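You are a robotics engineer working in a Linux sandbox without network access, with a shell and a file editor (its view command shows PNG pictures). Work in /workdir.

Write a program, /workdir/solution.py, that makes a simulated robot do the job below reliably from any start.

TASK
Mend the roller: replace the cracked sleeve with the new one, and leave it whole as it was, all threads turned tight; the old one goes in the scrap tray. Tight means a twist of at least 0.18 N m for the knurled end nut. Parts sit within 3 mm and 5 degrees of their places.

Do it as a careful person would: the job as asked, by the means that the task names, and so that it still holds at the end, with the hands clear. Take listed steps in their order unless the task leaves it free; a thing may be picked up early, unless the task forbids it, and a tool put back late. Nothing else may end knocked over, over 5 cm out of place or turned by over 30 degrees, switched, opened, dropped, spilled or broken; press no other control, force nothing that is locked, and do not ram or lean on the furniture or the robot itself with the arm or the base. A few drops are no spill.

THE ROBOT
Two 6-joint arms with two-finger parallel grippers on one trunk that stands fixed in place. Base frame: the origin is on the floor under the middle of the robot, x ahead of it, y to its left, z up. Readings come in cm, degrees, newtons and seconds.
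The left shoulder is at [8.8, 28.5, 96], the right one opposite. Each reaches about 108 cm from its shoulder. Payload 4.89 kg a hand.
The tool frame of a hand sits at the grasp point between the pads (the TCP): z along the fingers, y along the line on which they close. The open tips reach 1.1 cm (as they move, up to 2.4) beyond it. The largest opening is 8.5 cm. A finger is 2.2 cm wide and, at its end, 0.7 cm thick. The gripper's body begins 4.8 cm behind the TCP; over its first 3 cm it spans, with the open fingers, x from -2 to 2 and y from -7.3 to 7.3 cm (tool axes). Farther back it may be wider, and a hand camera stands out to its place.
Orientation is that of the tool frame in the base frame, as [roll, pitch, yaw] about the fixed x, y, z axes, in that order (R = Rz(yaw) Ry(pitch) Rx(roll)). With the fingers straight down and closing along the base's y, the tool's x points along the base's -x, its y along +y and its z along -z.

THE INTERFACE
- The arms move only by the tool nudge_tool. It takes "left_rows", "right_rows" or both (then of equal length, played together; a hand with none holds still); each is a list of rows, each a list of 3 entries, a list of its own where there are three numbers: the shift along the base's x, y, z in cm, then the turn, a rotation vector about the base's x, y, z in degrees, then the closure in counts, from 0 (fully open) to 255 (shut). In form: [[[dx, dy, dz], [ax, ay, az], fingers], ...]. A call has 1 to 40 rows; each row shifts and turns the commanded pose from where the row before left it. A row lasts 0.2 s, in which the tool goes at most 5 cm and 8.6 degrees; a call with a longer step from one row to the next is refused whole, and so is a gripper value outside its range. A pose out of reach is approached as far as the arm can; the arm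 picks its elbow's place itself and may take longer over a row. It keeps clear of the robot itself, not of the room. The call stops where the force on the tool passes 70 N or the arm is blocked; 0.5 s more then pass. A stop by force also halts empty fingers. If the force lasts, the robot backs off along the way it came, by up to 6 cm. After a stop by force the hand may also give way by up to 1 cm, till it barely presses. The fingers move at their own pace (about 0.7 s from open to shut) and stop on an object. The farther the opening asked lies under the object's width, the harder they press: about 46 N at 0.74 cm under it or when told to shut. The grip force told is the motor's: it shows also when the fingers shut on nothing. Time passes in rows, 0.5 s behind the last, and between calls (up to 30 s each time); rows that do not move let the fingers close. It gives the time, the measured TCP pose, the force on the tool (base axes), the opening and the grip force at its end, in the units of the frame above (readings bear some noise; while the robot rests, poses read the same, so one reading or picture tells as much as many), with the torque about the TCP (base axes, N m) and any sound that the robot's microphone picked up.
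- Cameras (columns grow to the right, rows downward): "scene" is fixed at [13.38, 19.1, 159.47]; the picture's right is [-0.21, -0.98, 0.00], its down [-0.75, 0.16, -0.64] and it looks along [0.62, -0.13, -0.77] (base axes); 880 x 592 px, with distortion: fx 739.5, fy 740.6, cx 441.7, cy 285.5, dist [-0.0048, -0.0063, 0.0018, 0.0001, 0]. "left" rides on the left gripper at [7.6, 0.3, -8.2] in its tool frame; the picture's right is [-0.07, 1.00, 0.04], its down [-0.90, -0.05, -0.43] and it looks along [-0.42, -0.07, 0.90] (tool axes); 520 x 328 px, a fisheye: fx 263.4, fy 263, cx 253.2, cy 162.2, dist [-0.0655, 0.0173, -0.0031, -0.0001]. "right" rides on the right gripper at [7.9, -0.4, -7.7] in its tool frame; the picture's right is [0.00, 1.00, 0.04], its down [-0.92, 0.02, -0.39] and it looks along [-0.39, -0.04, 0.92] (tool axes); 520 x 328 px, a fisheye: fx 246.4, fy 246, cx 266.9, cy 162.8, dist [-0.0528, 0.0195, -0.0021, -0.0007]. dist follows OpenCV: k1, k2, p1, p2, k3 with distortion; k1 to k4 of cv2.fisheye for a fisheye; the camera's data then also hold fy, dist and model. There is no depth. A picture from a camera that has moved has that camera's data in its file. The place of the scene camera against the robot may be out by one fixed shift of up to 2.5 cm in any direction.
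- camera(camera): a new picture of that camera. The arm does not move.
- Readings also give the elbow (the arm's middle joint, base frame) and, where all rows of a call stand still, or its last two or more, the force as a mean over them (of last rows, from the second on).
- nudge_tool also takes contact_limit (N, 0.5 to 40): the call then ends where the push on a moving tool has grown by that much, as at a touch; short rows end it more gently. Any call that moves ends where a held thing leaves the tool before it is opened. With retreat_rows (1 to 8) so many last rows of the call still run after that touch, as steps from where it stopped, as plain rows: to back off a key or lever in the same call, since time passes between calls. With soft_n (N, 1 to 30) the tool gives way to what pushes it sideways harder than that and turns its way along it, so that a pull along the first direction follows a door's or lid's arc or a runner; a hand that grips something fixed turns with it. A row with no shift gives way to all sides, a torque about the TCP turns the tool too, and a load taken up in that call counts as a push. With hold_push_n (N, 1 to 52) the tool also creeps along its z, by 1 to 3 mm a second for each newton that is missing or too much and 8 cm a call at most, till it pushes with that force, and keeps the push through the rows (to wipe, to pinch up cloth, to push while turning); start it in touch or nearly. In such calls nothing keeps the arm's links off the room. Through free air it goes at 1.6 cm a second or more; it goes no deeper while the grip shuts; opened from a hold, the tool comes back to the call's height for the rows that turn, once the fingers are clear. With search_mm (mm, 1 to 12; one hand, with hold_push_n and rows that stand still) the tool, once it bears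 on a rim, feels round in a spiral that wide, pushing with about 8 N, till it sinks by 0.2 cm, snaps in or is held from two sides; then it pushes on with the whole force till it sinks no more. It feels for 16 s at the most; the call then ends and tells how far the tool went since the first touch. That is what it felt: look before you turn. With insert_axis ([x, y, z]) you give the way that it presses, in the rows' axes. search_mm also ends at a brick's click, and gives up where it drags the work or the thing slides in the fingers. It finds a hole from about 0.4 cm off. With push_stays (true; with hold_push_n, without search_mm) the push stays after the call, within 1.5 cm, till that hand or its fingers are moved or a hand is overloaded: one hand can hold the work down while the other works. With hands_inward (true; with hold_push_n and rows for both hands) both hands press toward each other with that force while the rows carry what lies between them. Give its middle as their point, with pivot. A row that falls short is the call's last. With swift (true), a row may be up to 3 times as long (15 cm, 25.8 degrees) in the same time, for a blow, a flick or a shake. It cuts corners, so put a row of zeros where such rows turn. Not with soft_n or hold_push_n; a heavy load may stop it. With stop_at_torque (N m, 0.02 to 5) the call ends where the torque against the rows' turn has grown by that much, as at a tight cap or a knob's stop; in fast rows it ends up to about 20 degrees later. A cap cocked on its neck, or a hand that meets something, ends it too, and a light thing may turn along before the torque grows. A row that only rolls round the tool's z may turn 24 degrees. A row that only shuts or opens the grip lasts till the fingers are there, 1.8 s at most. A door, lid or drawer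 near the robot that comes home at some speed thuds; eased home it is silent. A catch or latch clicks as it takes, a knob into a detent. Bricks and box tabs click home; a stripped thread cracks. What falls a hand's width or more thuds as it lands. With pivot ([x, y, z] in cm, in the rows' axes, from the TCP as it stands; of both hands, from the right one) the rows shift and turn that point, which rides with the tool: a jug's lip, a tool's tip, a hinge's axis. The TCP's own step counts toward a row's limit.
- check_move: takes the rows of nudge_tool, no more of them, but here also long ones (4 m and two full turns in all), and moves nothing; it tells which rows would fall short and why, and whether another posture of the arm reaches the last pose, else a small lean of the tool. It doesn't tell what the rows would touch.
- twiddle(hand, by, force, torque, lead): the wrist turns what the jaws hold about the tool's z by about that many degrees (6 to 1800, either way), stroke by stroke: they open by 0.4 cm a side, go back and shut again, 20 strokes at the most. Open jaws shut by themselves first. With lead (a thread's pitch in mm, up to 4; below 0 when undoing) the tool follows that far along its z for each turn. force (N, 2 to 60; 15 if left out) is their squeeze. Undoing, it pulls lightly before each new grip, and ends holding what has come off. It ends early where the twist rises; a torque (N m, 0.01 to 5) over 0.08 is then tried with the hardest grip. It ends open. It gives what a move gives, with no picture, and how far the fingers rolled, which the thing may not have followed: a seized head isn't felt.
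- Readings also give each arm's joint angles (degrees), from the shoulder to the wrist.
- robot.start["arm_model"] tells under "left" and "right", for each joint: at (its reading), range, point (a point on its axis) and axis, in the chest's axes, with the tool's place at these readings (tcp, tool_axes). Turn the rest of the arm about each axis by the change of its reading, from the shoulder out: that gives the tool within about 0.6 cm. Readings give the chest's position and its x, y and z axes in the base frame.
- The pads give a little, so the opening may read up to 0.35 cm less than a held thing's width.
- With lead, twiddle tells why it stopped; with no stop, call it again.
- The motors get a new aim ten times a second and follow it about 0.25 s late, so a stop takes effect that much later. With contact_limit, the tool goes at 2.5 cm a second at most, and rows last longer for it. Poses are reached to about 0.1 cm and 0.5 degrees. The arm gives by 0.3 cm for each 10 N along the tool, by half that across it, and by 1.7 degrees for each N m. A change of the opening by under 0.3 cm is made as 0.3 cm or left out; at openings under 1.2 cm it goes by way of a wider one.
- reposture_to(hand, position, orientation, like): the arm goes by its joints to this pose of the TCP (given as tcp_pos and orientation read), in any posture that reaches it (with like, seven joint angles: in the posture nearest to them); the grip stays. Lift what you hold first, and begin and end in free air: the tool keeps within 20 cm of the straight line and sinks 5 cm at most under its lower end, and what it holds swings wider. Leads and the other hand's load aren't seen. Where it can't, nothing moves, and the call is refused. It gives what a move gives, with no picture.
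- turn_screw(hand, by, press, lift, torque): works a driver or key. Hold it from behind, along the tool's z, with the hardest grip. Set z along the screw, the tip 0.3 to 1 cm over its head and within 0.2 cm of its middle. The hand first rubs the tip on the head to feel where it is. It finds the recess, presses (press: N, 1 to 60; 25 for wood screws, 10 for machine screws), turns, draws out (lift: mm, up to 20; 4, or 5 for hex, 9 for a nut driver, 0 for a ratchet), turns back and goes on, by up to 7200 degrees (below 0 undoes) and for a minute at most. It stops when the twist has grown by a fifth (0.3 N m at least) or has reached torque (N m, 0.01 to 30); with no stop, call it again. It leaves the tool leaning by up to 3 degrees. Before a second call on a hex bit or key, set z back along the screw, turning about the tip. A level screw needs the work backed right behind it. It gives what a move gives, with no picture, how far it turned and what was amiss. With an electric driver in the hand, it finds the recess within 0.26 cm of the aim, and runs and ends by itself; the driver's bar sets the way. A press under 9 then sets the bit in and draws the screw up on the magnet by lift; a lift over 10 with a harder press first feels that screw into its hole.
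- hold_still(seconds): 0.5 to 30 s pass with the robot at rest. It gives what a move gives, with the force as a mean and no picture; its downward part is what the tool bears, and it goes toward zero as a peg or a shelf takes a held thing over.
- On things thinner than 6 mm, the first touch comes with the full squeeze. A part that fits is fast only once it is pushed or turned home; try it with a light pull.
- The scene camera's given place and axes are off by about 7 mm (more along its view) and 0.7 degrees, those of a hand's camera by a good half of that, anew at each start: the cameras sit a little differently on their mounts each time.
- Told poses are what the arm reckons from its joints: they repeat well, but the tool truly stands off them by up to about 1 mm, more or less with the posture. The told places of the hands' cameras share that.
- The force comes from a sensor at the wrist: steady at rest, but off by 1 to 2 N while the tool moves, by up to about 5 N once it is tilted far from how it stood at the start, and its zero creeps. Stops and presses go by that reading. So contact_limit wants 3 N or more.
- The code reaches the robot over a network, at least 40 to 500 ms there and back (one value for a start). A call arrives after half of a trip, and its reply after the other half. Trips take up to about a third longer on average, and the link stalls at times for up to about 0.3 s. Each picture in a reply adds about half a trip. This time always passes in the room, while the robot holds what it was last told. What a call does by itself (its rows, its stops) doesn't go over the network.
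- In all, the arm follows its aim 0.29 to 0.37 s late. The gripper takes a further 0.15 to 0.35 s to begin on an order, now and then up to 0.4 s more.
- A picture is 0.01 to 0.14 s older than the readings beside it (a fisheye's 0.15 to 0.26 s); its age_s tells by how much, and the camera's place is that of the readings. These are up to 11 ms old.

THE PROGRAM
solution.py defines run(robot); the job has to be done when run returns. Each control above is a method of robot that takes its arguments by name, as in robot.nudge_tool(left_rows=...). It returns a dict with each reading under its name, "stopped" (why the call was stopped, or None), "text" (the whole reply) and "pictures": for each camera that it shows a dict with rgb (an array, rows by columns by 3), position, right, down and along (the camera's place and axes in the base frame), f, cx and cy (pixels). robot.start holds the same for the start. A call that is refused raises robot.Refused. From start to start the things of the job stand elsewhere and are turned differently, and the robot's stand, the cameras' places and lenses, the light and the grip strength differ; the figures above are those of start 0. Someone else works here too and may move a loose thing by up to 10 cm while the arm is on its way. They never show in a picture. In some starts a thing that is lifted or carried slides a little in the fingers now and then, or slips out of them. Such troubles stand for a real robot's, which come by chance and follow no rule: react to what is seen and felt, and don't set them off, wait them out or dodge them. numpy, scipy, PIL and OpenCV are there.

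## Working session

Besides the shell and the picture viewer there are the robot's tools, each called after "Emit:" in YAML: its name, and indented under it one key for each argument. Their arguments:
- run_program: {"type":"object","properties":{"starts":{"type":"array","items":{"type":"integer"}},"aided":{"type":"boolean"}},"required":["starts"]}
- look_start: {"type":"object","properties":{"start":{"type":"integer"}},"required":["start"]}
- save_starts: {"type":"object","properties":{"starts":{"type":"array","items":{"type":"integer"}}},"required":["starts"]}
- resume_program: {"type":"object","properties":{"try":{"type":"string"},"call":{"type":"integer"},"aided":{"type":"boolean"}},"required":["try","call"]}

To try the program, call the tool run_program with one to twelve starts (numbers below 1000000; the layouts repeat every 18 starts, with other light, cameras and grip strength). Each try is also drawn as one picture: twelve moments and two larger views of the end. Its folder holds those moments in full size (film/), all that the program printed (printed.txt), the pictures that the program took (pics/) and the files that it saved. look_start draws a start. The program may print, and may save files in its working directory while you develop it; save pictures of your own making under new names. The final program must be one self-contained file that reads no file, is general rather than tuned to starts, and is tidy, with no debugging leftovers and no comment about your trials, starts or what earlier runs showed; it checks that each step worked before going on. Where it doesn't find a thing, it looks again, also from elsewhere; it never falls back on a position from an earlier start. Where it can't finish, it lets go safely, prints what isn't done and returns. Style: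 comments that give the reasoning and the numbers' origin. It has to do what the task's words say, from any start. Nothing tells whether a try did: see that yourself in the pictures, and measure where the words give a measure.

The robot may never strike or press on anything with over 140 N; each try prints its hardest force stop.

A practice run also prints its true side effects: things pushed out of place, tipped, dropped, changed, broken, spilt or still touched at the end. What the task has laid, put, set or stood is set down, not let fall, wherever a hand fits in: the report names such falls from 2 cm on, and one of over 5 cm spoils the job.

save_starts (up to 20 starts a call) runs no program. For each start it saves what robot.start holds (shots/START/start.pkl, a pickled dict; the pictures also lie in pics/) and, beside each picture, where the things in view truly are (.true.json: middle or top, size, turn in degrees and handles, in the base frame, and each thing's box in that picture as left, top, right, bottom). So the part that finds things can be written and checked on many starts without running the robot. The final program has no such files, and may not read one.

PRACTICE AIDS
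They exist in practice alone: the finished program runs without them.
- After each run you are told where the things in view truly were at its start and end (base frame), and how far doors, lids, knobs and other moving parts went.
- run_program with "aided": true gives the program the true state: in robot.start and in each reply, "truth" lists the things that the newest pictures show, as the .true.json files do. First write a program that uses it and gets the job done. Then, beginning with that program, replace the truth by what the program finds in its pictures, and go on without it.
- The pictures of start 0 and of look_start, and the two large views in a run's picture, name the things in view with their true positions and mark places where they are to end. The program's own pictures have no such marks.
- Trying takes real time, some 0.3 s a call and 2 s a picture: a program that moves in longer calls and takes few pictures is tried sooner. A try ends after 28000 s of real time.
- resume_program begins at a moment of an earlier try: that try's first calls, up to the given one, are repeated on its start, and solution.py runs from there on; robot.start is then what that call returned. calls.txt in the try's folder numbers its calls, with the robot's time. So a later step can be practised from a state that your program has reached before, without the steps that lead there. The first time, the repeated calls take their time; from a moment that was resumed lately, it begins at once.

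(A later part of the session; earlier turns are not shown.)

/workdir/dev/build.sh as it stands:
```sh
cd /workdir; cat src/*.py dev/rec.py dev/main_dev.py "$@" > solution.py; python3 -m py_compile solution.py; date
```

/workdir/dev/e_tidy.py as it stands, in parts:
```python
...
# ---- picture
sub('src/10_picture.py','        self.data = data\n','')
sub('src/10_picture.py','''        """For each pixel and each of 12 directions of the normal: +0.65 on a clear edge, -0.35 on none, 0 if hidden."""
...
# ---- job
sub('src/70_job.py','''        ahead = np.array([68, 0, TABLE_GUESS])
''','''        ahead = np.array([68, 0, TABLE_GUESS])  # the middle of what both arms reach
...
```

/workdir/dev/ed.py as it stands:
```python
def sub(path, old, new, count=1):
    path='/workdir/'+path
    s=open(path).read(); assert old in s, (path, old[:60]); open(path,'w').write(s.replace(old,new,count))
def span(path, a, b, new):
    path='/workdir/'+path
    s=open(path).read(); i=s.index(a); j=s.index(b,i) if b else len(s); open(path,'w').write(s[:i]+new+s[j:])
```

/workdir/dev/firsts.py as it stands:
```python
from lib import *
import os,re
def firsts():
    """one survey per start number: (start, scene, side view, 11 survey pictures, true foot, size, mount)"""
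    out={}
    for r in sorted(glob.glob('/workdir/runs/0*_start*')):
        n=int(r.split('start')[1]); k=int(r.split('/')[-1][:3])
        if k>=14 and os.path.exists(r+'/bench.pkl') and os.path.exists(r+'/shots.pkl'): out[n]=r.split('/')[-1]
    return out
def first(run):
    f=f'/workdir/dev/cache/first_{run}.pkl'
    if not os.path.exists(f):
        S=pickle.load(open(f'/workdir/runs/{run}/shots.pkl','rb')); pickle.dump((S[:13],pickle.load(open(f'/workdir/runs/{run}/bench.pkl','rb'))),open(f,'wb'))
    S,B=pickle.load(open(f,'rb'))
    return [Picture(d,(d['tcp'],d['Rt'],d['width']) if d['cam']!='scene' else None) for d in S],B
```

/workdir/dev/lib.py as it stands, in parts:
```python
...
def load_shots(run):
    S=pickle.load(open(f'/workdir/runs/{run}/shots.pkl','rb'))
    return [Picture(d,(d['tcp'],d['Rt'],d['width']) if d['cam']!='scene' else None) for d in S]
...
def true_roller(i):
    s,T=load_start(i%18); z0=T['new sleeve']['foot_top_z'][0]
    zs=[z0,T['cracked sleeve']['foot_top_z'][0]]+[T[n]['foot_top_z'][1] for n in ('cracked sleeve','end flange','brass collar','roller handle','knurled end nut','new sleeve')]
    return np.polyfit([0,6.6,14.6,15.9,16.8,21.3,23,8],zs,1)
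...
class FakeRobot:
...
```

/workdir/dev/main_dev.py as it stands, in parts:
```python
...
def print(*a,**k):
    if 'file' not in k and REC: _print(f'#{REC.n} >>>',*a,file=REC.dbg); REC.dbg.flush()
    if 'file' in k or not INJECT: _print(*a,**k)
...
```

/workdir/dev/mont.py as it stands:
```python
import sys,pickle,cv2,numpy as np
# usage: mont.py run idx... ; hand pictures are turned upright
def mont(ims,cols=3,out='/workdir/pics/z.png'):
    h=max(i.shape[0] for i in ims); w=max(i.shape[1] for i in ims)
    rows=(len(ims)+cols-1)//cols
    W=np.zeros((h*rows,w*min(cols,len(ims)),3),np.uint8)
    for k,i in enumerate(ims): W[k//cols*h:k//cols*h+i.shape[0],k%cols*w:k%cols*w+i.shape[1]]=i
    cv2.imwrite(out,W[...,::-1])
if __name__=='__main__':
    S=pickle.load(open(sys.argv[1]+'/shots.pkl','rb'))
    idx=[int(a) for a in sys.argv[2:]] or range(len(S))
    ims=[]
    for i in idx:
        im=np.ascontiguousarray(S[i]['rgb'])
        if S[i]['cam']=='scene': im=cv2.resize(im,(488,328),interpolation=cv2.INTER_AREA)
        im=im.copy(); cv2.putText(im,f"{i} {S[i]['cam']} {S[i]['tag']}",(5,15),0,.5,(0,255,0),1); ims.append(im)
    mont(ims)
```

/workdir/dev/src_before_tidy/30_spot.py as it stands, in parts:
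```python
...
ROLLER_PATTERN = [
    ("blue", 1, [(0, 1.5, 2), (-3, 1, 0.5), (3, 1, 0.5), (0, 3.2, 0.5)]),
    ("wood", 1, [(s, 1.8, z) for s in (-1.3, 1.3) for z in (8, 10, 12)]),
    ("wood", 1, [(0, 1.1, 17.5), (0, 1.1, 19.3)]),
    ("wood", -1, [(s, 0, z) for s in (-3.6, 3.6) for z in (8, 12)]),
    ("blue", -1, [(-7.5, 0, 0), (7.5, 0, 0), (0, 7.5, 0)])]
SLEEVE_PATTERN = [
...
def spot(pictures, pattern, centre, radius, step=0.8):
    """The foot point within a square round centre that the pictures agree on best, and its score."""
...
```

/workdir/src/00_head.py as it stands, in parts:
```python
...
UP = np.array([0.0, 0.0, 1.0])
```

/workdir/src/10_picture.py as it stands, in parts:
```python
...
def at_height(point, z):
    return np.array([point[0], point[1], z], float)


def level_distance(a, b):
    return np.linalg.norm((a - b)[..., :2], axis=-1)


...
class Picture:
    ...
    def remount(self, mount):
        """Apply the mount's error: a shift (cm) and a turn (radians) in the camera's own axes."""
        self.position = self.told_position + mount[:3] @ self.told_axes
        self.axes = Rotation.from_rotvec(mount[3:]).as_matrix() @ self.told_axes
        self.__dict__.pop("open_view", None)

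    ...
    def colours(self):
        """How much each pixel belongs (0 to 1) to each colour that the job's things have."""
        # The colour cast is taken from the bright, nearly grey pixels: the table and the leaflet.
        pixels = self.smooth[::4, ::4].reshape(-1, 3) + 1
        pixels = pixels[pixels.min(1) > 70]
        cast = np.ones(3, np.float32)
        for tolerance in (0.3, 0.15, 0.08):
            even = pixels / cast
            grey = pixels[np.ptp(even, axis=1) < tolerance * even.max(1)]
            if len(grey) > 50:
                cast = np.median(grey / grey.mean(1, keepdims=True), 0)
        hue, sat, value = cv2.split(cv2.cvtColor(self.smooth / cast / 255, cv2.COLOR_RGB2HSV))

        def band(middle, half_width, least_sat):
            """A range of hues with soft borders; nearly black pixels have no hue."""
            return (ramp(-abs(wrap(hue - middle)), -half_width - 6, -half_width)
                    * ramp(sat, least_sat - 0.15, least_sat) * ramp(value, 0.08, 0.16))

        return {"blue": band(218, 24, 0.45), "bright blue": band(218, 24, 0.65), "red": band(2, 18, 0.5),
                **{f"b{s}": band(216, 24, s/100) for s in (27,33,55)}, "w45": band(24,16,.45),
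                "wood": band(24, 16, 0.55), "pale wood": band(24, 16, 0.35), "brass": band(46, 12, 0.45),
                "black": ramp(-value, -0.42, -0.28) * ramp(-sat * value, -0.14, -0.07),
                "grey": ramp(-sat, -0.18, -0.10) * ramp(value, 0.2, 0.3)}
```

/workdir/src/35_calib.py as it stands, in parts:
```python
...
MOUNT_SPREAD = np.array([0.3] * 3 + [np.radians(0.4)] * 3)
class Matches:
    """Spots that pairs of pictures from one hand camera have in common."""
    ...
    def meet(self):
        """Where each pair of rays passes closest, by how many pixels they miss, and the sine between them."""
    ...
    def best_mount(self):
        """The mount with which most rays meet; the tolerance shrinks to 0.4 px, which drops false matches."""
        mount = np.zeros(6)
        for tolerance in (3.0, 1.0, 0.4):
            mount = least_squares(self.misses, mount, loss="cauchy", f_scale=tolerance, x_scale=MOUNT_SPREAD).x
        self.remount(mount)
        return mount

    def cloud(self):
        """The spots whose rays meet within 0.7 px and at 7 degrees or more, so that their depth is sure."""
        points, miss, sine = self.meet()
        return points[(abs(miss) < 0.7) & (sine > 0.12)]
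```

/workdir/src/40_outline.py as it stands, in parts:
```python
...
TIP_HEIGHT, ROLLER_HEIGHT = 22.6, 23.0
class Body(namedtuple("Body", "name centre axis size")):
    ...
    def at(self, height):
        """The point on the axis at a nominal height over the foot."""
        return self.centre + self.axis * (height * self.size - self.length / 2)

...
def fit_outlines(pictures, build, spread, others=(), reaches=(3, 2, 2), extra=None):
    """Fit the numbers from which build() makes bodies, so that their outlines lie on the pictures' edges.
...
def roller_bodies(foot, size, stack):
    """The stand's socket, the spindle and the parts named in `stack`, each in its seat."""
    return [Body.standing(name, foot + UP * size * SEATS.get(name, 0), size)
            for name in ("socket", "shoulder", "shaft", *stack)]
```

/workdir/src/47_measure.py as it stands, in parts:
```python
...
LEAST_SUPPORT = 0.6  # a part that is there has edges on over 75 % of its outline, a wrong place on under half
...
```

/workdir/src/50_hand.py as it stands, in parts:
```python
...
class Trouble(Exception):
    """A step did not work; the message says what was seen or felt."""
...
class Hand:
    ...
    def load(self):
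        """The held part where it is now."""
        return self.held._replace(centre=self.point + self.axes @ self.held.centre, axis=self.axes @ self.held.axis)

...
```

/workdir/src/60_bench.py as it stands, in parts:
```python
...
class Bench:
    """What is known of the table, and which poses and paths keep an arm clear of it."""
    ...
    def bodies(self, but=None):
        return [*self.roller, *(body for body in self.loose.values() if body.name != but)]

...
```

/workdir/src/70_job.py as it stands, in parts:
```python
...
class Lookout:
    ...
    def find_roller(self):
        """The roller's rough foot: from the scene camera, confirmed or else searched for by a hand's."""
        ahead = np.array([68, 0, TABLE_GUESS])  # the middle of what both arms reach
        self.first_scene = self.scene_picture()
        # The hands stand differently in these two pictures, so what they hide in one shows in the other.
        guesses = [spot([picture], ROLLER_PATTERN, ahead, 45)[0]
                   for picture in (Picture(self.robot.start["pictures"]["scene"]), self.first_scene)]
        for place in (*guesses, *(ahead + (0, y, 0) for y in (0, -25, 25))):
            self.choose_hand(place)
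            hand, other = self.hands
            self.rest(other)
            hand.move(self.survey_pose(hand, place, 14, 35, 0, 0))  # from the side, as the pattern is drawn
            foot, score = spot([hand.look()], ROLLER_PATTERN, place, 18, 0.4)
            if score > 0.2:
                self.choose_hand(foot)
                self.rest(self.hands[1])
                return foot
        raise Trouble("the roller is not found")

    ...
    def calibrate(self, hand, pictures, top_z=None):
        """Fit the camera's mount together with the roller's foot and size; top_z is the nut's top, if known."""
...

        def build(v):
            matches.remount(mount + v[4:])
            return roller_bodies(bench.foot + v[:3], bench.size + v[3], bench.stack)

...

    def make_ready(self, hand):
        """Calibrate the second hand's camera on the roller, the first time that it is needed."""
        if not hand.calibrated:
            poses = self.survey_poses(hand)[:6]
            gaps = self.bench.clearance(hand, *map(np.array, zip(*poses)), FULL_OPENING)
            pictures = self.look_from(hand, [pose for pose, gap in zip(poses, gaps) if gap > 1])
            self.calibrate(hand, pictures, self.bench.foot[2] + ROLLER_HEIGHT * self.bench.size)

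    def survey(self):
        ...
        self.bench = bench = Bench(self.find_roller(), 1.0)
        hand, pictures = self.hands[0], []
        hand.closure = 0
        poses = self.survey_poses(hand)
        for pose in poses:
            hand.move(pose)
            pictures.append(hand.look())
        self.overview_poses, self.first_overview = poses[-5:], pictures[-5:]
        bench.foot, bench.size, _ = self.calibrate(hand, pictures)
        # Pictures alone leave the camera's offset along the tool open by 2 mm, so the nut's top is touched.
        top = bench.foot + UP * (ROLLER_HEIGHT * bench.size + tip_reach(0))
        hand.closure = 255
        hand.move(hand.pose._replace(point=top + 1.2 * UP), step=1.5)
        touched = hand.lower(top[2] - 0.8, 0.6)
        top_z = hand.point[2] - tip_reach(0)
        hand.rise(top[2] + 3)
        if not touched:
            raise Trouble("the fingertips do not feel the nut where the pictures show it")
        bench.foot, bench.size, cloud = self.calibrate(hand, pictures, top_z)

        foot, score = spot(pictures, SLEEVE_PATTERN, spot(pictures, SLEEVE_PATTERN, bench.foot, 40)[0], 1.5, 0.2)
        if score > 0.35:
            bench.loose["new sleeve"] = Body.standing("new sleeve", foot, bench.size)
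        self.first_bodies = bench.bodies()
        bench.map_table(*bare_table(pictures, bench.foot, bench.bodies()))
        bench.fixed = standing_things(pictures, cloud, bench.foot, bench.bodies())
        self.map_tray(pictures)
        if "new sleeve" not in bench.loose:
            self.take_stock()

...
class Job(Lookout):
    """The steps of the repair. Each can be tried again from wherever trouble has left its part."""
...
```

```bash
cd /workdir/dev && python3 - <<'EOF'
from ed import *
span('src/10_picture.py','        return {"blue": band','                "black"','''        return {"dull blue": band(216, 24, 0.27), "blue": band(216, 24, 0.45), "bright blue": band(216, 24, 0.55),
                "red": band(2, 18, 0.5), "wood": band(24, 16, 0.35), "brass": band(46, 12, 0.45),
''')
s=open('../src/47_measure.py').read().replace('"pale wood"','"wood"'); open('../src/47_measure.py','w').write(s)
sub('src/30_spot.py','("blue", 1, [(0, 1.5, 2)','("dull blue", 1, [(0, 1.5, 2)')
sub('src/30_spot.py','("blue", -1, [(-7.5','("dull blue", -1, [(-7.5')
sub('src/70_job.py','if score > 0.2:','if score > 0.3:')
sub('src/70_job.py','if score > 0.35:','if score > 0.5:')
EOF
cat > t34.py <<'EOF'
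from firsts import *
import lib
def work(run):
    P,B=first(run); pics=P[2:13]; job=Job(FakeRobot(pickle.load(open(f'/workdir/runs/{run}/start.pkl','rb'))))
    f1,_=spot([P[1]],ROLLER_PATTERN,at_height(B['foot'],73)+(1.1,2.3,0),18,0.4)
    m=Matches(pics); m.best_mount()
    f2,s2=spot(pics,ROLLER_PATTERN,f1,5,0.2)
    f3,s3=max((spot(pics,ROLLER_PATTERN,f1+dz*UP,5,0.2) for dz in np.arange(-3,3.1,1)),key=lambda x:x[1])
    ok=[]
    for f in (f1,f2,f3,f2+(0.6,0,0),f2+(0,.6,0),at_height(f2,B['foot'][2]+1.7),at_height(f2,B['foot'][2]-1.7)):
        job.bench=Bench(f,1.0); m.remount(np.zeros(6))
        try: r=job.calibrate(job.hands[0],pics); ok.append(f"{np.linalg.norm(r[0]-B['foot']):.2f}")
        except Trouble: ok.append('FAIL')
    return f"{run} {f1-B['foot']} {(f2-B['foot'])[:2]} {s2:.2f} {f3-B['foot']} "+' '.join(ok)
from multiprocessing import Pool
print(*Pool(2).map(work,list(firsts().values()),1),sep='\n')
EOF
time python3 t34.py
```

```text
019_start0 [-0.5  -0.5   0.34] [ 0.1 -0.1] 0.83 [ 0.1  -0.1   0.34] 0.01 0.01 0.01 0.01 0.01 0.02 0.02
016_start12 [-0.1  -0.1   0.71] [-0.1  0.1] 0.83 [-0.1   0.1   0.71] 0.02 0.02 0.02 0.02 0.02 0.00 0.05
018_start3 [ 0.3  -0.1  -0.58] [ 0.1 -0.1] 0.81 [ 0.1  -0.1   0.42] 0.01 0.00 0.01 0.00 0.01 2.09 0.00
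018_start8 [ 0.3 -0.5  0.4] [-0.1 -0.1] 0.81 [ 0.1 -0.1 -0.6] 0.01 0.01 0.01 0.00 0.01 0.60 0.02
018_start1 [-1.3  -0.5   0.06] [0.1 0.1] 0.79 [0.1  0.1  0.06] 0.02 0.02 0.02 0.02 0.01 0.98 0.00
016_start9 [ 0.3  -0.1   0.03] [0.1 0.1] 0.80 [-0.1  -0.1   1.03] 0.04 0.03 0.03 0.04 0.03 0.03 0.05
019_start10 [-0.1   0.3   0.69] [-0.1  0.1] 0.80 [ 0.1  -0.1  -0.31] 0.02 0.02 0.01 0.02 0.02 0.02 0.01
018_start11 [ 1.1  -0.1  -0.68] [ 0.1 -0.1] 0.68 [0.1  0.1  0.32] 0.01 0.00 0.00 0.01 0.01 0.01 0.02
018_start13 [ 0.7   0.3  -0.86] [0.1 0.1] 0.70 [ 0.1  -0.1   0.14] 0.00 0.00 0.00 0.01 0.00 0.01 0.01
019_start14 [-0.9  -0.9   0.43] [-0.1 -0.1] 0.84 [-0.1  -0.1   0.43] 0.02 0.01 0.01 0.01 0.01 0.45 0.01
019_start15 [-0.5  -0.5   1.04] [0.1 0.1] 0.83 [0.1  0.1  1.04] 0.01 0.00 0.00 0.00 0.00 0.01 0.09
017_start16 [ 0.3  -0.5   0.23] [ 0.1 -0.1] 0.84 [ 0.1  -0.1   0.23] 0.01 0.01 0.01 0.01 0.01 0.00 0.02
018_start17 [-0.1  -0.1   0.65] [0.1 0.1] 0.82 [0.1  0.1  0.65] 0.02 0.03 0.03 0.02 0.03 0.03 0.01
019_start2 [ 0.3  -0.1  -0.34] [0.1 0.1] 0.84 [ 0.1   0.1  -0.34] 0.00 0.00 0.00 0.00 0.00 0.01 0.01
019_start4 [ 0.3  -0.5  -0.24] [0.1 0.1] 0.85 [ 0.1   0.1  -0.24] 0.02 0.02 0.02 0.02 0.02 0.00 0.03
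019_start5 [ 0.3   0.3  -0.71] [0.1 0.1] 0.77 [0.1  0.1  0.29] 0.05 0.04 0.05 0.04 0.05 0.07 0.04
018_start6 [ 0.3  -0.1   0.36] [0.1 0.1] 0.79 [0.1  0.1  0.36] 0.02 0.02 0.02 0.02 0.02 0.02 0.03
019_start7 [-0.9  -0.5   0.75] [-0.1 -0.1] 0.72 [ 0.1   0.1  -0.25] 0.01 0.01 0.02 0.02 0.01 0.02 0.03
020_start36 [ 0.3  -0.5   0.43] [ 0.1 -0.1] 0.83 [ 0.1  -0.1   0.43] 0.01 0.02 0.02 0.01 0.01 0.01 0.03
020_start37 [ 0.3  -0.1  -0.03] [0.1 0.1] 0.75 [ 0.1   0.1  -0.03] 0.02 0.02 0.02 0.01 0.02 0.04 0.03
020_start38 [-0.1  -0.1  -0.24] [0.1 0.1] 0.77 [0.1  0.1  0.76] 0.01 0.01 0.02 0.01 0.01 0.03 0.00
020_start39 [-0.1  -0.1  -0.65] [ 0.1 -0.1] 0.80 [ 0.1  -0.1  -0.65] 0.04 0.04 0.04 0.04 0.04 2.45 0.03
020_start40 [-0.1   0.3  -0.28] [0.1 0.1] 0.86 [ 0.1   0.1  -0.28] 0.00 0.00 0.00 0.00 0.00 0.10 0.01
020_start41 [ 1.5 -0.5 -0.9] [ 0.1 -0.1] 0.69 [-0.1 -0.1  1.1] FAIL 0.28 0.26 0.28 0.28 0.26 0.29
020_start42 [ 0.7  -0.1   0.37] [ 0.1 -0.1] 0.82 [ 0.1  -0.1   0.37] 0.04 0.03 0.03 0.04 0.03 0.02 0.06
020_start43 [-0.9  -0.5   0.95] [-0.1 -0.1] 0.70 [ 0.1  -0.1  -0.05] 0.00 0.00 0.00 0.00 0.01 0.01 0.02
020_start44 [-0.5   0.3   0.42] [-0.1  0.1] 0.76 [ 0.1  -0.1  -0.58] 0.02 0.02 0.02 0.01 0.02 0.98 0.03
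020_start45 [ 0.7  -0.1  -0.01] [0.1 0.1] 0.83 [ 0.1   0.1  -0.01] 0.01 0.01 0.01 0.01 0.01 0.04 0.00
020_start46 [-0.5   0.3   0.72] [-0.1 -0.1] 0.82 [-0.1  -0.1   0.72] 0.01 0.01 0.01 0.01 0.01 0.01 0.03
020_start47 [ 0.7   0.3  -0.47] [ 0.1 -0.1] 0.64 [0.1  0.1  0.53] 0.03 0.04 0.04 0.03 0.03 0.05 0.02
real	7m5.605s
user	13m37.906s
sys	0m19.885s
```

```bash
cd /workdir/dev && cat > t35.py <<'EOF'
from firsts import *
run='020_start41'; P=load_shots(run); B=pickle.load(open(f'../runs/{run}/bench.pkl','rb')); job=Job(FakeRobot(pickle.load(open(f'/workdir/runs/{run}/start.pkl','rb'))))
np.set_printoptions(precision=3)
print(B['foot'],B['size'],B['mounts']['right'],true_roller(41))
for pics in (P[2:13],P[15:26]):
    m=Matches(pics); mo=m.best_mount(); miss=m.meet()[1]; print(len(miss),(abs(miss)<.7).mean(),np.median(abs(miss)),mo)
    print([round(float(np.median(abs(miss[(m.views==k).any(1)]))),2) for k in range(11)])
    f2,s2=spot(pics,ROLLER_PATTERN,at_height(B['foot'],73),5,0.2); job.bench=Bench(f2,1.0); m.remount(np.zeros(6))
    r=job.calibrate(job.hands[0],pics); print(r[:2],job.hands[0].mount); job.bench.foot,job.bench.size=r[:2]
    r=job.calibrate(job.hands[0],pics,B['foot'][2]+23*B['size']); print(r[:2],job.hands[0].mount)
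EOF
python3 t35.py
```

```text
[69.605  4.974 73.901] 0.9895564646623463 [ 0.828 -0.071 -0.363 -0.001 -0.006 -0.002] [ 0.993 73.784]
3777 0.7230606301297325 0.2711071614600017 [-0.336  0.758  0.079  0.002 -0.004 -0.005]
[0.37, 0.23, 0.48, 0.25, 0.24, 0.51, 0.36, 0.31, 0.24, 0.23, 0.22]
(array([69.586,  4.884, 73.645]), np.float64(0.9989089487808603)) [-0.351  0.726  0.001  0.003 -0.004 -0.005]
(array([69.581,  4.886, 73.592]), np.float64(1.0028926923226726)) [-0.356  0.735 -0.086  0.003 -0.004 -0.005]
4455 0.815263748597082 0.16919144714598536 [ 0.818 -0.041 -0.231 -0.001 -0.006 -0.002]
[0.5, 0.25, 0.22, 0.15, 0.15, 0.21, 0.15, 0.42, 0.16, 0.15, 0.13]
(array([69.607,  4.973, 73.911]), np.float64(0.9885340360445519)) [ 0.826 -0.074 -0.335 -0.001 -0.006 -0.002]
(array([69.606,  4.973, 73.901]), np.float64(0.9895030665371682)) [ 0.828 -0.071 -0.362 -0.001 -0.006 -0.002]
```

```bash
cd /workdir/dev && python3 - <<'EOF'
from ed import *
sub('src/70_job.py','''        bench.foot, bench.size, _ = self.calibrate(hand, pictures)
''','''        # By colour, all views together give the table's height to 1 cm. The outline fit sets out from just
        # under that: from above it could take one step of the roller for the next.
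        sightings = [spot(pictures, ROLLER_PATTERN, bench.foot + rise * UP, 5, 0.2) for rise in range(-4, 5)]
        bench.foot = max(sightings, key=lambda sighting: sighting[1])[0] - 0.8 * UP
        bench.foot, bench.size, _ = self.calibrate(hand, pictures)
''')
EOF
cat > t34.py <<'EOF'
from firsts import *
import lib
def work(run):
    P,B=first(run); pics=P[2:13]; job=Job(FakeRobot(pickle.load(open(f'/workdir/runs/{run}/start.pkl','rb'))))
    f1,_=spot([P[1]],ROLLER_PATTERN,at_height(B['foot'],73)+(1.1,2.3,0),18,0.4)
    f3,s3=max((spot(pics,ROLLER_PATTERN,f1+dz*UP,5,0.2) for dz in np.arange(-4,5)),key=lambda x:x[1])
    ok=[]
    for f in (f3-.8*UP,at_height(f3,B['foot'][2]-2.7)):
        job.bench=Bench(f,1.0); [p.remount(np.zeros(6)) for p in pics]
        try: r=job.calibrate(job.hands[0],pics); ok.append(f"{np.linalg.norm(r[0]-B['foot']):.2f}")
        except Trouble: ok.append('FAIL')
    return f"{run} {f3-.8*UP-B['foot']} {s3:.2f} "+' '.join(ok)
from multiprocessing import Pool
print(*Pool(2).map(work,list(firsts().values()),1),sep='\n')
EOF
time python3 t34.py
```

```text
019_start0 [ 0.1  -0.1  -0.46] 0.69 0.02 0.04
016_start12 [ 0.1   0.1  -0.09] 0.82 0.03 0.07
018_start3 [ 0.1  -0.1  -2.38] 0.81 0.01 0.01
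018_start8 [-0.1 -0.1 -0.4] 0.76 0.01 0.03
018_start1 [ 0.1   0.1  -2.74] 0.78 0.02 0.02
016_start9 [ 0.1  -0.1   0.23] 0.82 0.04 1.31
019_start10 [ 0.1   0.1  -0.11] 0.73 0.01 0.01
018_start11 [0.1  0.1  0.52] 0.78 0.00 2.89
018_start13 [ 0.1  -0.1  -0.66] 0.82 0.00 0.84
019_start14 [ 0.1  -0.3  -2.37] 0.60 0.01 0.03
019_start15 [ 0.3  -0.1  -1.76] 0.69 0.05 2.81
017_start16 [-0.1  -0.1   0.43] 0.80 0.00 0.39
018_start17 [ 0.1   0.1  -0.15] 0.82 0.01 0.73
019_start2 [ 0.1   0.1  -2.14] 0.84 0.03 1.50
019_start4 [ 0.1  -0.1  -0.04] 0.77 0.02 0.03
019_start5 [ 0.1   0.1  -2.51] 0.80 2.40 2.89
018_start6 [ 0.1  -0.1  -0.44] 0.79 0.02 1.51
019_start7 [ 0.3  -0.1  -3.05] 0.70 0.05 0.04
020_start36 [ 0.1  -0.1  -0.37] 0.72 0.02 0.04
020_start37 [ 0.1   0.1  -0.83] 0.75 0.02 0.11
020_start38 [ 0.1  -0.1  -2.04] 0.81 0.00 1.09
020_start39 [ 0.1  -0.1  -2.45] 0.79 0.03 0.02
020_start40 [ 0.1  -0.1  -0.08] 0.87 0.00 0.02
020_start41 [-0.1 -0.1 -2.7] 0.63 3.06 3.01
020_start42 [ 0.1  -0.1   0.57] 0.72 0.04 0.08
020_start43 [ 0.1  -0.1  -0.85] 0.73 0.01 0.03
020_start44 [ 0.1  -0.1  -2.38] 0.83 0.03 0.04
020_start45 [ 0.1  -0.1   0.19] 0.80 0.01 0.26
020_start46 [-0.1   0.1  -0.08] 0.79 0.01 0.41
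020_start47 [ 0.1  -0.1   0.73] 0.73 0.04 2.19
real	2m1.845s
user	3m55.122s
sys	0m5.785s
```

```bash
cd /workdir/dev && python3 - <<'EOF'
from ed import *
span('src/70_job.py','        # By colour, all views together','        bench.foot, bench.size, _ =','''        bench.foot = spot(pictures, ROLLER_PATTERN, bench.foot, 5, 0.2)[0]  # views from all sides centre it
''')
span('src/70_job.py','''        def build(v):
            matches.remount''','    def make_ready','''        def fit_from(foot, reaches):
            def build(v):
                matches.remount(mount + v[4:])
                return roller_bodies(foot + v[:3], bench.size + v[3], bench.stack)

            def extra(v):
                # A touch is good to 0.03 cm; split in many small residuals it outweighs the edges' common bias.
                touched = 0 if top_z is None else foot[2] + v[2] + ROLLER_HEIGHT * (bench.size + v[3]) - top_z
                return np.r_[matches.meet()[1], np.full(4000, 2.0 * touched)]

            return fit_outlines(pictures, build, [1, 1, 1, 0.05, *MOUNT_SPREAD], reaches=reaches, extra=extra), foot

        if top_z is None:
            # From more than 1.5 cm too high or too low, a fit may take one step of the roller for the next.
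            fit, foot = max((fit_from(bench.foot + rise * UP, (12, 10, 8, 5, 3, 2)) for rise in (-3, -1.5, 0, 1.5, 3)),
                            key=lambda found: found[0].support)
        else:
            fit, foot = fit_from(bench.foot, (5, 4, 3, 2))
        if fit.support < LEAST_SUPPORT:
            raise Trouble("the roller's outline is not recognised in the hand camera")
        hand.mount, hand.calibrated = mount + fit.values[4:], True
        matches.remount(hand.mount)
        return foot + fit.values[:3], bench.size + fit.values[3], matches.cloud()

''')
EOF
cat > t34.py <<'EOF'
from firsts import *
import lib
_f=lib.fit_outlines; LOG=[]
def g(*a,**k):
    r=_f(*a,**k); LOG.append((r.bodies[0].at(-.6)[2],r.support)); return r
lib.fit_outlines=g
def work(run):
    P,B=first(run); pics=P[2:13]; job=Job(FakeRobot(pickle.load(open(f'/workdir/runs/{run}/start.pkl','rb'))))
    f1,_=spot([P[1]],ROLLER_PATTERN,at_height(B['foot'],73)+(1.1,2.3,0),18,0.4); LOG.clear(); t0=time.time()
    f,s3=spot(pics,ROLLER_PATTERN,f1,5,0.2)
    job.bench=Bench(f,1.0); r=job.calibrate(job.hands[0],pics)
    return f"{run[4:]} {level_distance(f,B['foot']):.1f} -> {np.linalg.norm(r[0]-B['foot']):.2f} | "+' '.join(f"{z-B['foot'][2]:.1f}:{s:.2f}" for z,s in LOG)+f' {time.time()-t0:.0f}s'
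from multiprocessing import Pool
print(*Pool(2).map(work,list(firsts().values()),1),sep='\n')
EOF
time python3 t34.py
```

```text
start0 0.1 -> 0.04 | -0.0:0.78 -0.0:0.78 -0.0:0.78 0.3:0.75 3.8:0.30 11s
start12 0.1 -> 0.02 | -0.0:0.77 -0.0:0.77 -0.0:0.77 2.2:0.61 4.2:0.26 11s
start3 0.1 -> 0.02 | -2.5:0.61 -0.0:0.79 0.0:0.79 0.0:0.79 4.1:0.58 10s
start8 0.1 -> 0.03 | -0.0:0.79 -0.0:0.79 -0.0:0.79 2.1:0.62 4.2:0.25 10s
start1 0.3 -> 0.02 | -2.7:0.64 -0.0:0.80 0.0:0.80 0.0:0.80 4.7:0.60 11s
start9 0.1 -> 0.03 | -1.9:0.68 -0.0:0.83 -0.0:0.83 -0.0:0.83 3.6:0.65 11s
start10 0.1 -> 0.02 | -0.0:0.83 0.0:0.83 0.0:0.83 2.2:0.66 4.4:0.27 11s
start11 0.1 -> 0.01 | -3.7:0.47 -1.0:0.75 -0.0:0.84 0.0:0.84 1.5:0.70 11s
start13 0.1 -> 0.02 | -1.7:0.50 -0.2:0.79 -0.0:0.80 0.0:0.80 0.0:0.80 10s
start14 0.5 -> 0.00 | -0.3:0.81 -0.0:0.83 0.0:0.83 2.7:0.68 4.7:0.28 10s
start15 0.1 -> 0.02 | -1.1:0.74 -0.0:0.82 0.0:0.82 0.0:0.82 3.8:0.36 10s
start16 0.1 -> 0.00 | -0.4:0.78 -0.0:0.80 -0.0:0.80 -0.0:0.80 3.4:0.57 11s
start17 0.1 -> 0.01 | -0.1:0.81 0.0:0.81 0.0:0.81 0.0:0.81 3.4:0.38 11s
start2 0.1 -> 0.01 | -3.6:0.65 -0.0:0.83 -0.0:0.82 0.0:0.82 3.4:0.64 11s
start4 0.1 -> 0.02 | -0.3:0.78 -0.0:0.80 -0.0:0.80 -0.0:0.80 2.4:0.41 10s
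start5 0.1 -> 0.06 | -4.2:0.65 -1.1:0.73 0.0:0.82 0.1:0.82 1.1:0.70 11s
start6 0.1 -> 0.03 | -1.2:0.72 -0.0:0.81 -0.0:0.81 0.8:0.72 3.8:0.29 10s
start7 0.6 -> 0.02 | -0.0:0.82 -0.0:0.82 -0.0:0.82 2.1:0.66 4.4:0.29 10s
start36 0.1 -> 0.03 | -0.0:0.75 -0.0:0.75 -0.0:0.75 0.7:0.66 3.8:0.27 10s
start37 0.1 -> 0.02 | -1.7:0.60 -0.0:0.75 -0.0:0.75 0.0:0.75 4.9:0.39 10s
start38 0.1 -> 0.00 | -3.3:0.65 0.0:0.81 0.0:0.81 0.0:0.81 3.7:0.66 10s
start39 0.1 -> 0.03 | -2.6:0.62 0.0:0.80 0.0:0.80 0.1:0.80 4.7:0.59 10s
start40 0.1 -> 0.00 | -0.4:0.74 -0.0:0.78 -0.0:0.78 0.0:0.78 2.4:0.36 10s
start41 0.1 -> 0.28 | -4.0:0.64 -0.5:0.79 -0.3:0.81 -0.3:0.80 1.0:0.69 10s
start42 0.1 -> 0.03 | -0.1:0.79 -0.1:0.79 -0.0:0.79 -0.0:0.79 3.9:0.32 10s
start43 0.1 -> 0.01 | -0.0:0.79 -0.0:0.79 0.0:0.79 2.3:0.63 4.4:0.31 11s
start44 0.3 -> 0.02 | -0.0:0.80 -0.0:0.80 -0.0:0.80 1.8:0.64 4.2:0.27 10s
start45 0.1 -> 0.00 | -0.8:0.70 -0.0:0.79 0.0:0.79 0.0:0.79 3.5:0.56 10s
start46 0.1 -> 0.04 | -0.0:0.81 -0.0:0.81 -0.0:0.81 2.1:0.65 4.7:0.25 11s
start47 0.1 -> 0.04 | -3.6:0.65 -0.0:0.83 0.0:0.83 0.0:0.83 2.7:0.68 11s
real	2m38.898s
user	5m10.528s
sys	0m3.229s
```

```bash
cd /workdir && bash dev/build.sh && awk 'length>120{print FILENAME":"FNR": "length}' src/*.py
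```

```text
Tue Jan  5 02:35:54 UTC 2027
```

Emit:
run_program:
  starts: [48,49,50,51,52,53,54,55,56,57,58,59]

```text
start 48: the program ran to its end; ended at 719 s after 293 calls; force stops 0; side effects: none; picture: runs/022_start48/film.png
truly, at the start (base frame, cm): new sleeve middle [54.6, -0.2, 76.0], turned 160.0 degrees; end flange middle [57.6, -11.7, 86.8], turned -92.0 degrees; brass collar middle [57.6, -11.7, 87.9], turned -92.0 degrees; roller handle middle [57.6, -11.7, 90.5], turned -92.0 degrees; knurled end nut middle [57.6, -11.7, 93.4], turned -92.0 degrees; cracked sleeve middle [57.6, -11.7, 82.4], turned -92.0 degrees; scrap top [56.2, -39.5, 72.6], turned -73.0 degrees; roller spindle middle [57.6, -11.7, 83.3], turned -92.0 degrees
truly, at the end (base frame, cm): new sleeve middle [57.6, -11.8, 82.4], turned 74.0 degrees; end flange middle [57.6, -11.7, 86.8], turned -112.0 degrees; brass collar middle [57.6, -11.7, 87.9], turned -122.0 degrees; roller handle middle [57.6, -11.7, 90.5], turned -130.0 degrees; knurled end nut middle [57.6, -11.7, 93.4], turned 176.0 degrees; cracked sleeve middle [56.3, -39.9, 76.4], turned 168.0 degrees; scrap top [56.2, -39.5, 72.6], turned -73.0 degrees
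Trouble: the flange left the fingers.
The nut is tightened to 0.42 N m.
The roller is mended.

start 49: the program ran to its end; ended at 674 s after 298 calls; force stops 0; side effects: none; picture: runs/022_start49/film.png
truly, at the start (base frame, cm): new sleeve middle [50.1, 20.8, 77.8], turned 110.0 degrees; end flange middle [60.2, 2.3, 89.2], turned -39.0 degrees; brass collar middle [60.2, 2.3, 90.3], turned -39.0 degrees; roller handle middle [60.2, 2.3, 93.1], turned -39.0 degrees; knurled end nut middle [60.2, 2.3, 96.2], turned -39.0 degrees; cracked sleeve middle [60.2, 2.3, 84.5], turned -39.0 degrees; scrap top [82.8, -20.2, 74.2], turned -35.0 degrees
truly, at the end (base frame, cm): new sleeve middle [60.2, 2.4, 84.5], turned 43.0 degrees; end flange middle [60.2, 2.4, 89.2], turned 122.0 degrees; brass collar middle [60.2, 2.4, 90.3], turned 113.0 degrees; roller handle middle [60.2, 2.4, 93.1], turned -13.0 degrees; knurled end nut middle [60.2, 2.3, 96.2], turned -104.0 degrees; cracked sleeve middle [83.3, -20.6, 76.6], turned -129.0 degrees; scrap top [82.8, -20.3, 74.2], turned -35.0 degrees
Trouble: the old sleeve left the fingers.
The nut is tightened to 0.56 N m.
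The roller is mended.

start 50: the program ran to its end; ended at 642 s after 297 calls; force stops 0; side effects: none; picture: runs/022_start50/film.png
truly, at the start (base frame, cm): new sleeve middle [63.0, 6.3, 76.4], turned -61.0 degrees; end flange middle [58.9, -9.3, 87.0], turned -45.0 degrees; brass collar middle [58.9, -9.3, 88.1], turned -45.0 degrees; roller handle middle [58.9, -9.3, 90.6], turned -45.0 degrees; knurled end nut middle [58.9, -9.3, 93.5], turned -45.0 degrees; cracked sleeve middle [58.9, -9.3, 82.7], turned -45.0 degrees; scrap top [76.5, -29.7, 73.1], turned -44.0 degrees; scrap tray middle [76.5, -29.7, 74.2], turned -44.0 degrees; roller spindle middle [58.9, -9.3, 83.6], turned -45.0 degrees
truly, at the end (base frame, cm): new sleeve middle [58.9, -9.3, 82.6], turned -136.0 degrees; end flange middle [58.9, -9.3, 87.0], turned -16.0 degrees; brass collar middle [58.9, -9.3, 88.1], turned 1.0 degrees; roller handle middle [58.9, -9.3, 90.6], turned 174.0 degrees; knurled end nut middle [58.9, -9.3, 93.5], turned 142.0 degrees; cracked sleeve middle [77.1, -30.1, 76.9], turned -151.0 degrees; scrap top [76.5, -29.7, 73.1], turned -44.0 degrees
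Trouble: the handle is not where it was.
The nut is tightened to 0.45 N m.
The roller is mended.

start 51: the program ran to its end; ended at 673 s after 266 calls; force stops 0; side effects: none; picture: runs/022_start51/film.png
truly, at the start (base frame, cm): new sleeve middle [58.3, 20.7, 76.1], turned 32.0 degrees; end flange middle [63.0, -3.4, 87.7], turned -90.0 degrees; brass collar middle [63.0, -3.4, 88.9], turned -90.0 degrees; roller handle middle [63.0, -3.4, 91.6], turned -90.0 degrees; knurled end nut middle [63.0, -3.4, 94.8], turned -90.0 degrees; cracked sleeve middle [63.0, -3.4, 82.9], turned -90.0 degrees; scrap top [58.4, -34.2, 72.4], turned -93.0 degrees; roller spindle middle [63.0, -3.4, 83.9], turned -90.0 degrees
truly, at the end (base frame, cm): new sleeve middle [63.1, -3.4, 82.9], turned -81.0 degrees; end flange middle [63.0, -3.4, 87.7], turned -118.0 degrees; brass collar middle [63.1, -3.4, 88.9], turned -89.0 degrees; roller handle middle [63.0, -3.4, 91.6], turned -119.0 degrees; knurled end nut middle [63.0, -3.4, 94.8], turned -72.0 degrees; cracked sleeve middle [58.5, -34.7, 76.5], turned -176.0 degrees; scrap top [58.4, -34.2, 72.4], turned -93.0 degrees
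The nut is tightened to 0.44 N m.
The roller is mended.

start 52: the program ran to its end; ended at 628 s after 280 calls; force stops 0; side effects: none; picture: runs/022_start52/film.png
truly, at the start (base frame, cm): new sleeve middle [84.0, 10.8, 76.7], turned 40.0 degrees; end flange middle [72.5, 0.2, 88.0], turned -92.0 degrees; brass collar middle [72.5, 0.2, 89.1], turned -92.0 degrees; roller handle middle [72.5, 0.2, 91.8], turned -92.0 degrees; knurled end nut middle [72.5, 0.2, 94.9], turned -92.0 degrees; cracked sleeve middle [72.5, 0.2, 83.3], turned -92.0 degrees; scrap top [66.0, -29.5, 73.1], turned -79.0 degrees
truly, at the end (base frame, cm): new sleeve middle [72.5, 0.3, 83.3], turned 63.0 degrees; end flange middle [72.6, 0.3, 88.0], turned -89.0 degrees; brass collar middle [72.6, 0.3, 89.1], turned -118.0 degrees; roller handle middle [72.5, 0.3, 91.8], turned -120.0 degrees; knurled end nut middle [72.5, 0.2, 94.9], turned -180.0 degrees; cracked sleeve middle [65.9, -29.7, 77.1], turned -157.0 degrees; scrap top [66.1, -29.5, 73.1], turned -79.0 degrees
The nut is tightened to 0.45 N m.
The roller is mended.

start 53: the program ran to its end; ended at 1076 s after 428 calls; force stops 0; side effects: none; picture: runs/022_start53/film.png
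truly, at the start (base frame, cm): new sleeve middle [55.6, 18.1, 76.4], turned 4.0 degrees; end flange middle [63.8, 7.8, 87.7], turned -39.0 degrees; brass collar middle [63.8, 7.8, 88.8], turned -39.0 degrees; roller handle middle [63.8, 7.8, 91.5], turned -39.0 degrees; knurled end nut middle [63.8, 7.8, 94.6], turned -39.0 degrees; cracked sleeve middle [63.8, 7.8, 83.0], turned -39.0 degrees; scrap top [81.8, -14.0, 72.8], turned -40.0 degrees; roller spindle middle [63.8, 7.8, 84.0], turned -39.0 degrees
truly, at the end (base frame, cm): new sleeve middle [63.8, 7.8, 83.0], turned -54.0 degrees; end flange middle [63.8, 7.7, 87.7], turned 3.0 degrees; brass collar middle [63.8, 7.7, 88.8], turned -69.0 degrees; roller handle middle [63.8, 7.8, 91.5], turned 117.0 degrees; knurled end nut middle [63.8, 7.8, 94.6], turned -5.0 degrees; cracked sleeve middle [82.5, -14.2, 76.8], turned -133.0 degrees; scrap top [81.8, -14.0, 72.8], turned -40.0 degrees
Trouble: the new sleeve is not where it was.
Trouble: the collar left the fingers.
Trouble: the collar left the fingers.
Trouble: the nut left the fingers.
The nut is tightened to 0.44 N m.
The roller is mended.

start 54: the program ran to its end; ended at 577 s after 270 calls; force stops 0; side effects: none; picture: runs/022_start54/film.png
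truly, at the start (base frame, cm): new sleeve middle [56.5, 15.6, 76.5], turned -116.0 degrees; end flange middle [67.3, 9.4, 87.4], turned -44.0 degrees; brass collar middle [67.3, 9.4, 88.5], turned -44.0 degrees; roller handle middle [67.3, 9.4, 91.1], turned -44.0 degrees; knurled end nut middle [67.3, 9.4, 94.1], turned -44.0 degrees; cracked sleeve middle [67.3, 9.4, 82.9], turned -44.0 degrees; scrap top [87.6, -13.1, 73.1], turned -48.0 degrees; roller spindle middle [67.3, 9.4, 83.9], turned -44.0 degrees; leaflet middle [74.9, 36.5, 86.7], turned -39.0 degrees
truly, at the end (base frame, cm): new sleeve middle [67.4, 9.3, 82.9], turned -123.0 degrees; end flange middle [67.3, 9.4, 87.4], turned -75.0 degrees; brass collar middle [67.3, 9.4, 88.5], turned -15.0 degrees; roller handle middle [67.3, 9.4, 91.1], turned -31.0 degrees; knurled end nut middle [67.3, 9.4, 94.1], turned 134.0 degrees; cracked sleeve middle [88.3, -13.5, 77.0], turned 70.0 degrees; scrap top [87.6, -13.1, 73.1], turned -48.0 degrees
The nut is tightened to 0.44 N m.
The roller is mended.

start 55: the program ran to its end; ended at 567 s after 278 calls; force stops 0; side effects: none; picture: runs/022_start55/film.png
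truly, at the start (base frame, cm): new sleeve middle [52.3, -1.5, 76.8], turned -96.0 degrees; end flange middle [71.9, 5.0, 87.5], turned 0.0 degrees; brass collar middle [71.9, 5.0, 88.6], turned 0.0 degrees; roller handle middle [71.9, 5.0, 91.1], turned 0.0 degrees; knurled end nut middle [71.9, 5.0, 94.1], turned 0.0 degrees; cracked sleeve middle [71.9, 5.0, 83.1], turned 0.0 degrees; scrap top [99.3, 4.0, 73.4], turned 6.0 degrees
truly, at the end (base frame, cm): new sleeve middle [71.9, 5.0, 83.1], turned -89.0 degrees; end flange middle [71.9, 5.0, 87.5], turned -15.0 degrees; brass collar middle [71.9, 5.0, 88.6], turned 0.0 degrees; roller handle middle [71.9, 5.0, 91.1], turned 0.0 degrees; knurled end nut middle [71.9, 5.0, 94.1], turned -58.0 degrees; cracked sleeve middle [99.7, 3.9, 77.2], turned 23.0 degrees; scrap top [99.2, 4.0, 73.4], turned 6.0 degrees
The nut is tightened to 0.42 N m.
The roller is mended.

start 56: the program ran to its end; ended at 674 s after 265 calls; force stops 0; side effects: none; picture: runs/022_start56/film.png
truly, at the start (base frame, cm): new sleeve middle [44.7, 7.4, 77.3], turned -90.0 degrees; end flange middle [64.8, 3.8, 88.4], turned -5.0 degrees; brass collar middle [64.8, 3.8, 89.5], turned -5.0 degrees; roller handle middle [64.8, 3.8, 92.2], turned -5.0 degrees; knurled end nut middle [64.8, 3.8, 95.2], turned -5.0 degrees; cracked sleeve middle [64.8, 3.8, 83.8], turned -5.0 degrees; scrap top [95.6, -2.7, 73.8], turned 13.0 degrees; leaflet middle [66.9, 38.4, 87.1], turned -11.0 degrees
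truly, at the end (base frame, cm): new sleeve middle [64.8, 3.8, 83.8], turned -105.0 degrees; end flange middle [64.7, 3.7, 88.4], turned -5.0 degrees; brass collar middle [64.7, 3.8, 89.5], turned 23.0 degrees; roller handle middle [64.7, 3.8, 92.2], turned 24.0 degrees; knurled end nut middle [64.8, 3.8, 95.2], turned 50.0 degrees; cracked sleeve middle [96.4, -3.0, 77.8], turned 62.0 degrees; scrap top [95.6, -2.7, 73.8], turned 13.0 degrees
The nut is tightened to 0.50 N m.
The roller is mended.

start 57: the program ran to its end; ended at 670 s after 289 calls; force stops 0; side effects: none; picture: runs/022_start57/film.png
truly, at the start (base frame, cm): new sleeve middle [70.3, 22.4, 77.5], turned 175.0 degrees; end flange middle [75.5, 3.4, 88.0], turned -49.0 degrees; brass collar middle [75.5, 3.4, 89.0], turned -49.0 degrees; roller handle middle [75.5, 3.4, 91.5], turned -49.0 degrees; knurled end nut middle [75.5, 3.4, 94.4], turned -49.0 degrees; cracked sleeve middle [75.5, 3.4, 83.7], turned -49.0 degrees; scrap top [90.0, -21.0, 74.1], turned -41.0 degrees; roller spindle middle [75.5, 3.4, 84.6], turned -49.0 degrees
truly, at the end (base frame, cm): new sleeve middle [75.5, 3.4, 83.6], turned 139.0 degrees; end flange middle [75.5, 3.4, 88.0], turned -7.0 degrees; brass collar middle [75.5, 3.4, 89.0], turned -7.0 degrees; roller handle middle [75.5, 3.4, 91.5], turned -37.0 degrees; knurled end nut middle [75.5, 3.4, 94.4], turned 124.0 degrees; cracked sleeve middle [90.1, -21.6, 77.9], turned -139.0 degrees; scrap top [90.0, -21.0, 74.1], turned -41.0 degrees
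The nut is tightened to 0.42 N m.
The roller is mended.

start 58: the program ran to its end; ended at 585 s after 276 calls; force stops 0; side effects: none; picture: runs/022_start58/film.png
truly, at the start (base frame, cm): new sleeve middle [57.0, 20.2, 77.1], turned -56.0 degrees; end flange middle [65.9, 9.2, 87.9], turned -41.0 degrees; brass collar middle [65.9, 9.2, 89.0], turned -41.0 degrees; roller handle middle [65.9, 9.2, 91.6], turned -41.0 degrees; knurled end nut middle [65.9, 9.2, 94.6], turned -41.0 degrees; cracked sleeve middle [65.9, 9.2, 83.5], turned -41.0 degrees; scrap top [87.2, -13.9, 73.6], turned -50.0 degrees; roller spindle middle [65.9, 9.2, 84.4], turned -41.0 degrees
truly, at the end (base frame, cm): new sleeve middle [65.9, 9.3, 83.4], turned -116.0 degrees; end flange middle [65.9, 9.3, 87.9], turned 2.0 degrees; brass collar middle [65.9, 9.3, 89.0], turned 122.0 degrees; roller handle middle [65.9, 9.3, 91.6], turned 107.0 degrees; knurled end nut middle [65.9, 9.2, 94.6], turned 50.0 degrees; cracked sleeve middle [87.8, -14.1, 77.5], turned -134.0 degrees; scrap top [87.2, -13.9, 73.6], turned -50.0 degrees
The nut is tightened to 0.43 N m.
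The roller is mended.

start 59: the program ran to its end; ended at 691 s after 303 calls; force stops 0; side effects: none; picture: runs/022_start59/film.png
truly, at the start (base frame, cm): new sleeve middle [46.1, -6.1, 77.8], turned 5.0 degrees; end flange middle [69.6, 5.0, 88.9], turned 2.0 degrees; brass collar middle [69.6, 5.0, 90.0], turned 2.0 degrees; roller handle middle [69.6, 5.0, 92.7], turned 2.0 degrees; knurled end nut middle [69.6, 5.0, 95.8], turned 2.0 degrees; cracked sleeve middle [69.6, 5.0, 84.3], turned 2.0 degrees; scrap top [97.7, 1.2, 74.2], turned -13.0 degrees; leaflet middle [59.1, 44.4, 87.2], turned 9.0 degrees
truly, at the end (base frame, cm): new sleeve middle [69.7, 4.9, 84.3], turned 15.0 degrees; end flange middle [69.7, 4.9, 88.9], turned 8.0 degrees; brass collar middle [69.6, 5.0, 90.0], turned 20.0 degrees; roller handle middle [69.6, 5.0, 92.7], turned 3.0 degrees; knurled end nut middle [69.6, 5.0, 95.8], turned -147.0 degrees; cracked sleeve middle [98.3, 1.2, 78.2], turned 71.0 degrees; scrap top [97.7, 1.2, 74.2], turned -13.0 degrees; leaflet middle [59.1, 44.4, 87.2], turned 9.0 degrees
Trouble: the handle left the fingers.
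The nut is tightened to 0.44 N m.
The roller is mended.
```

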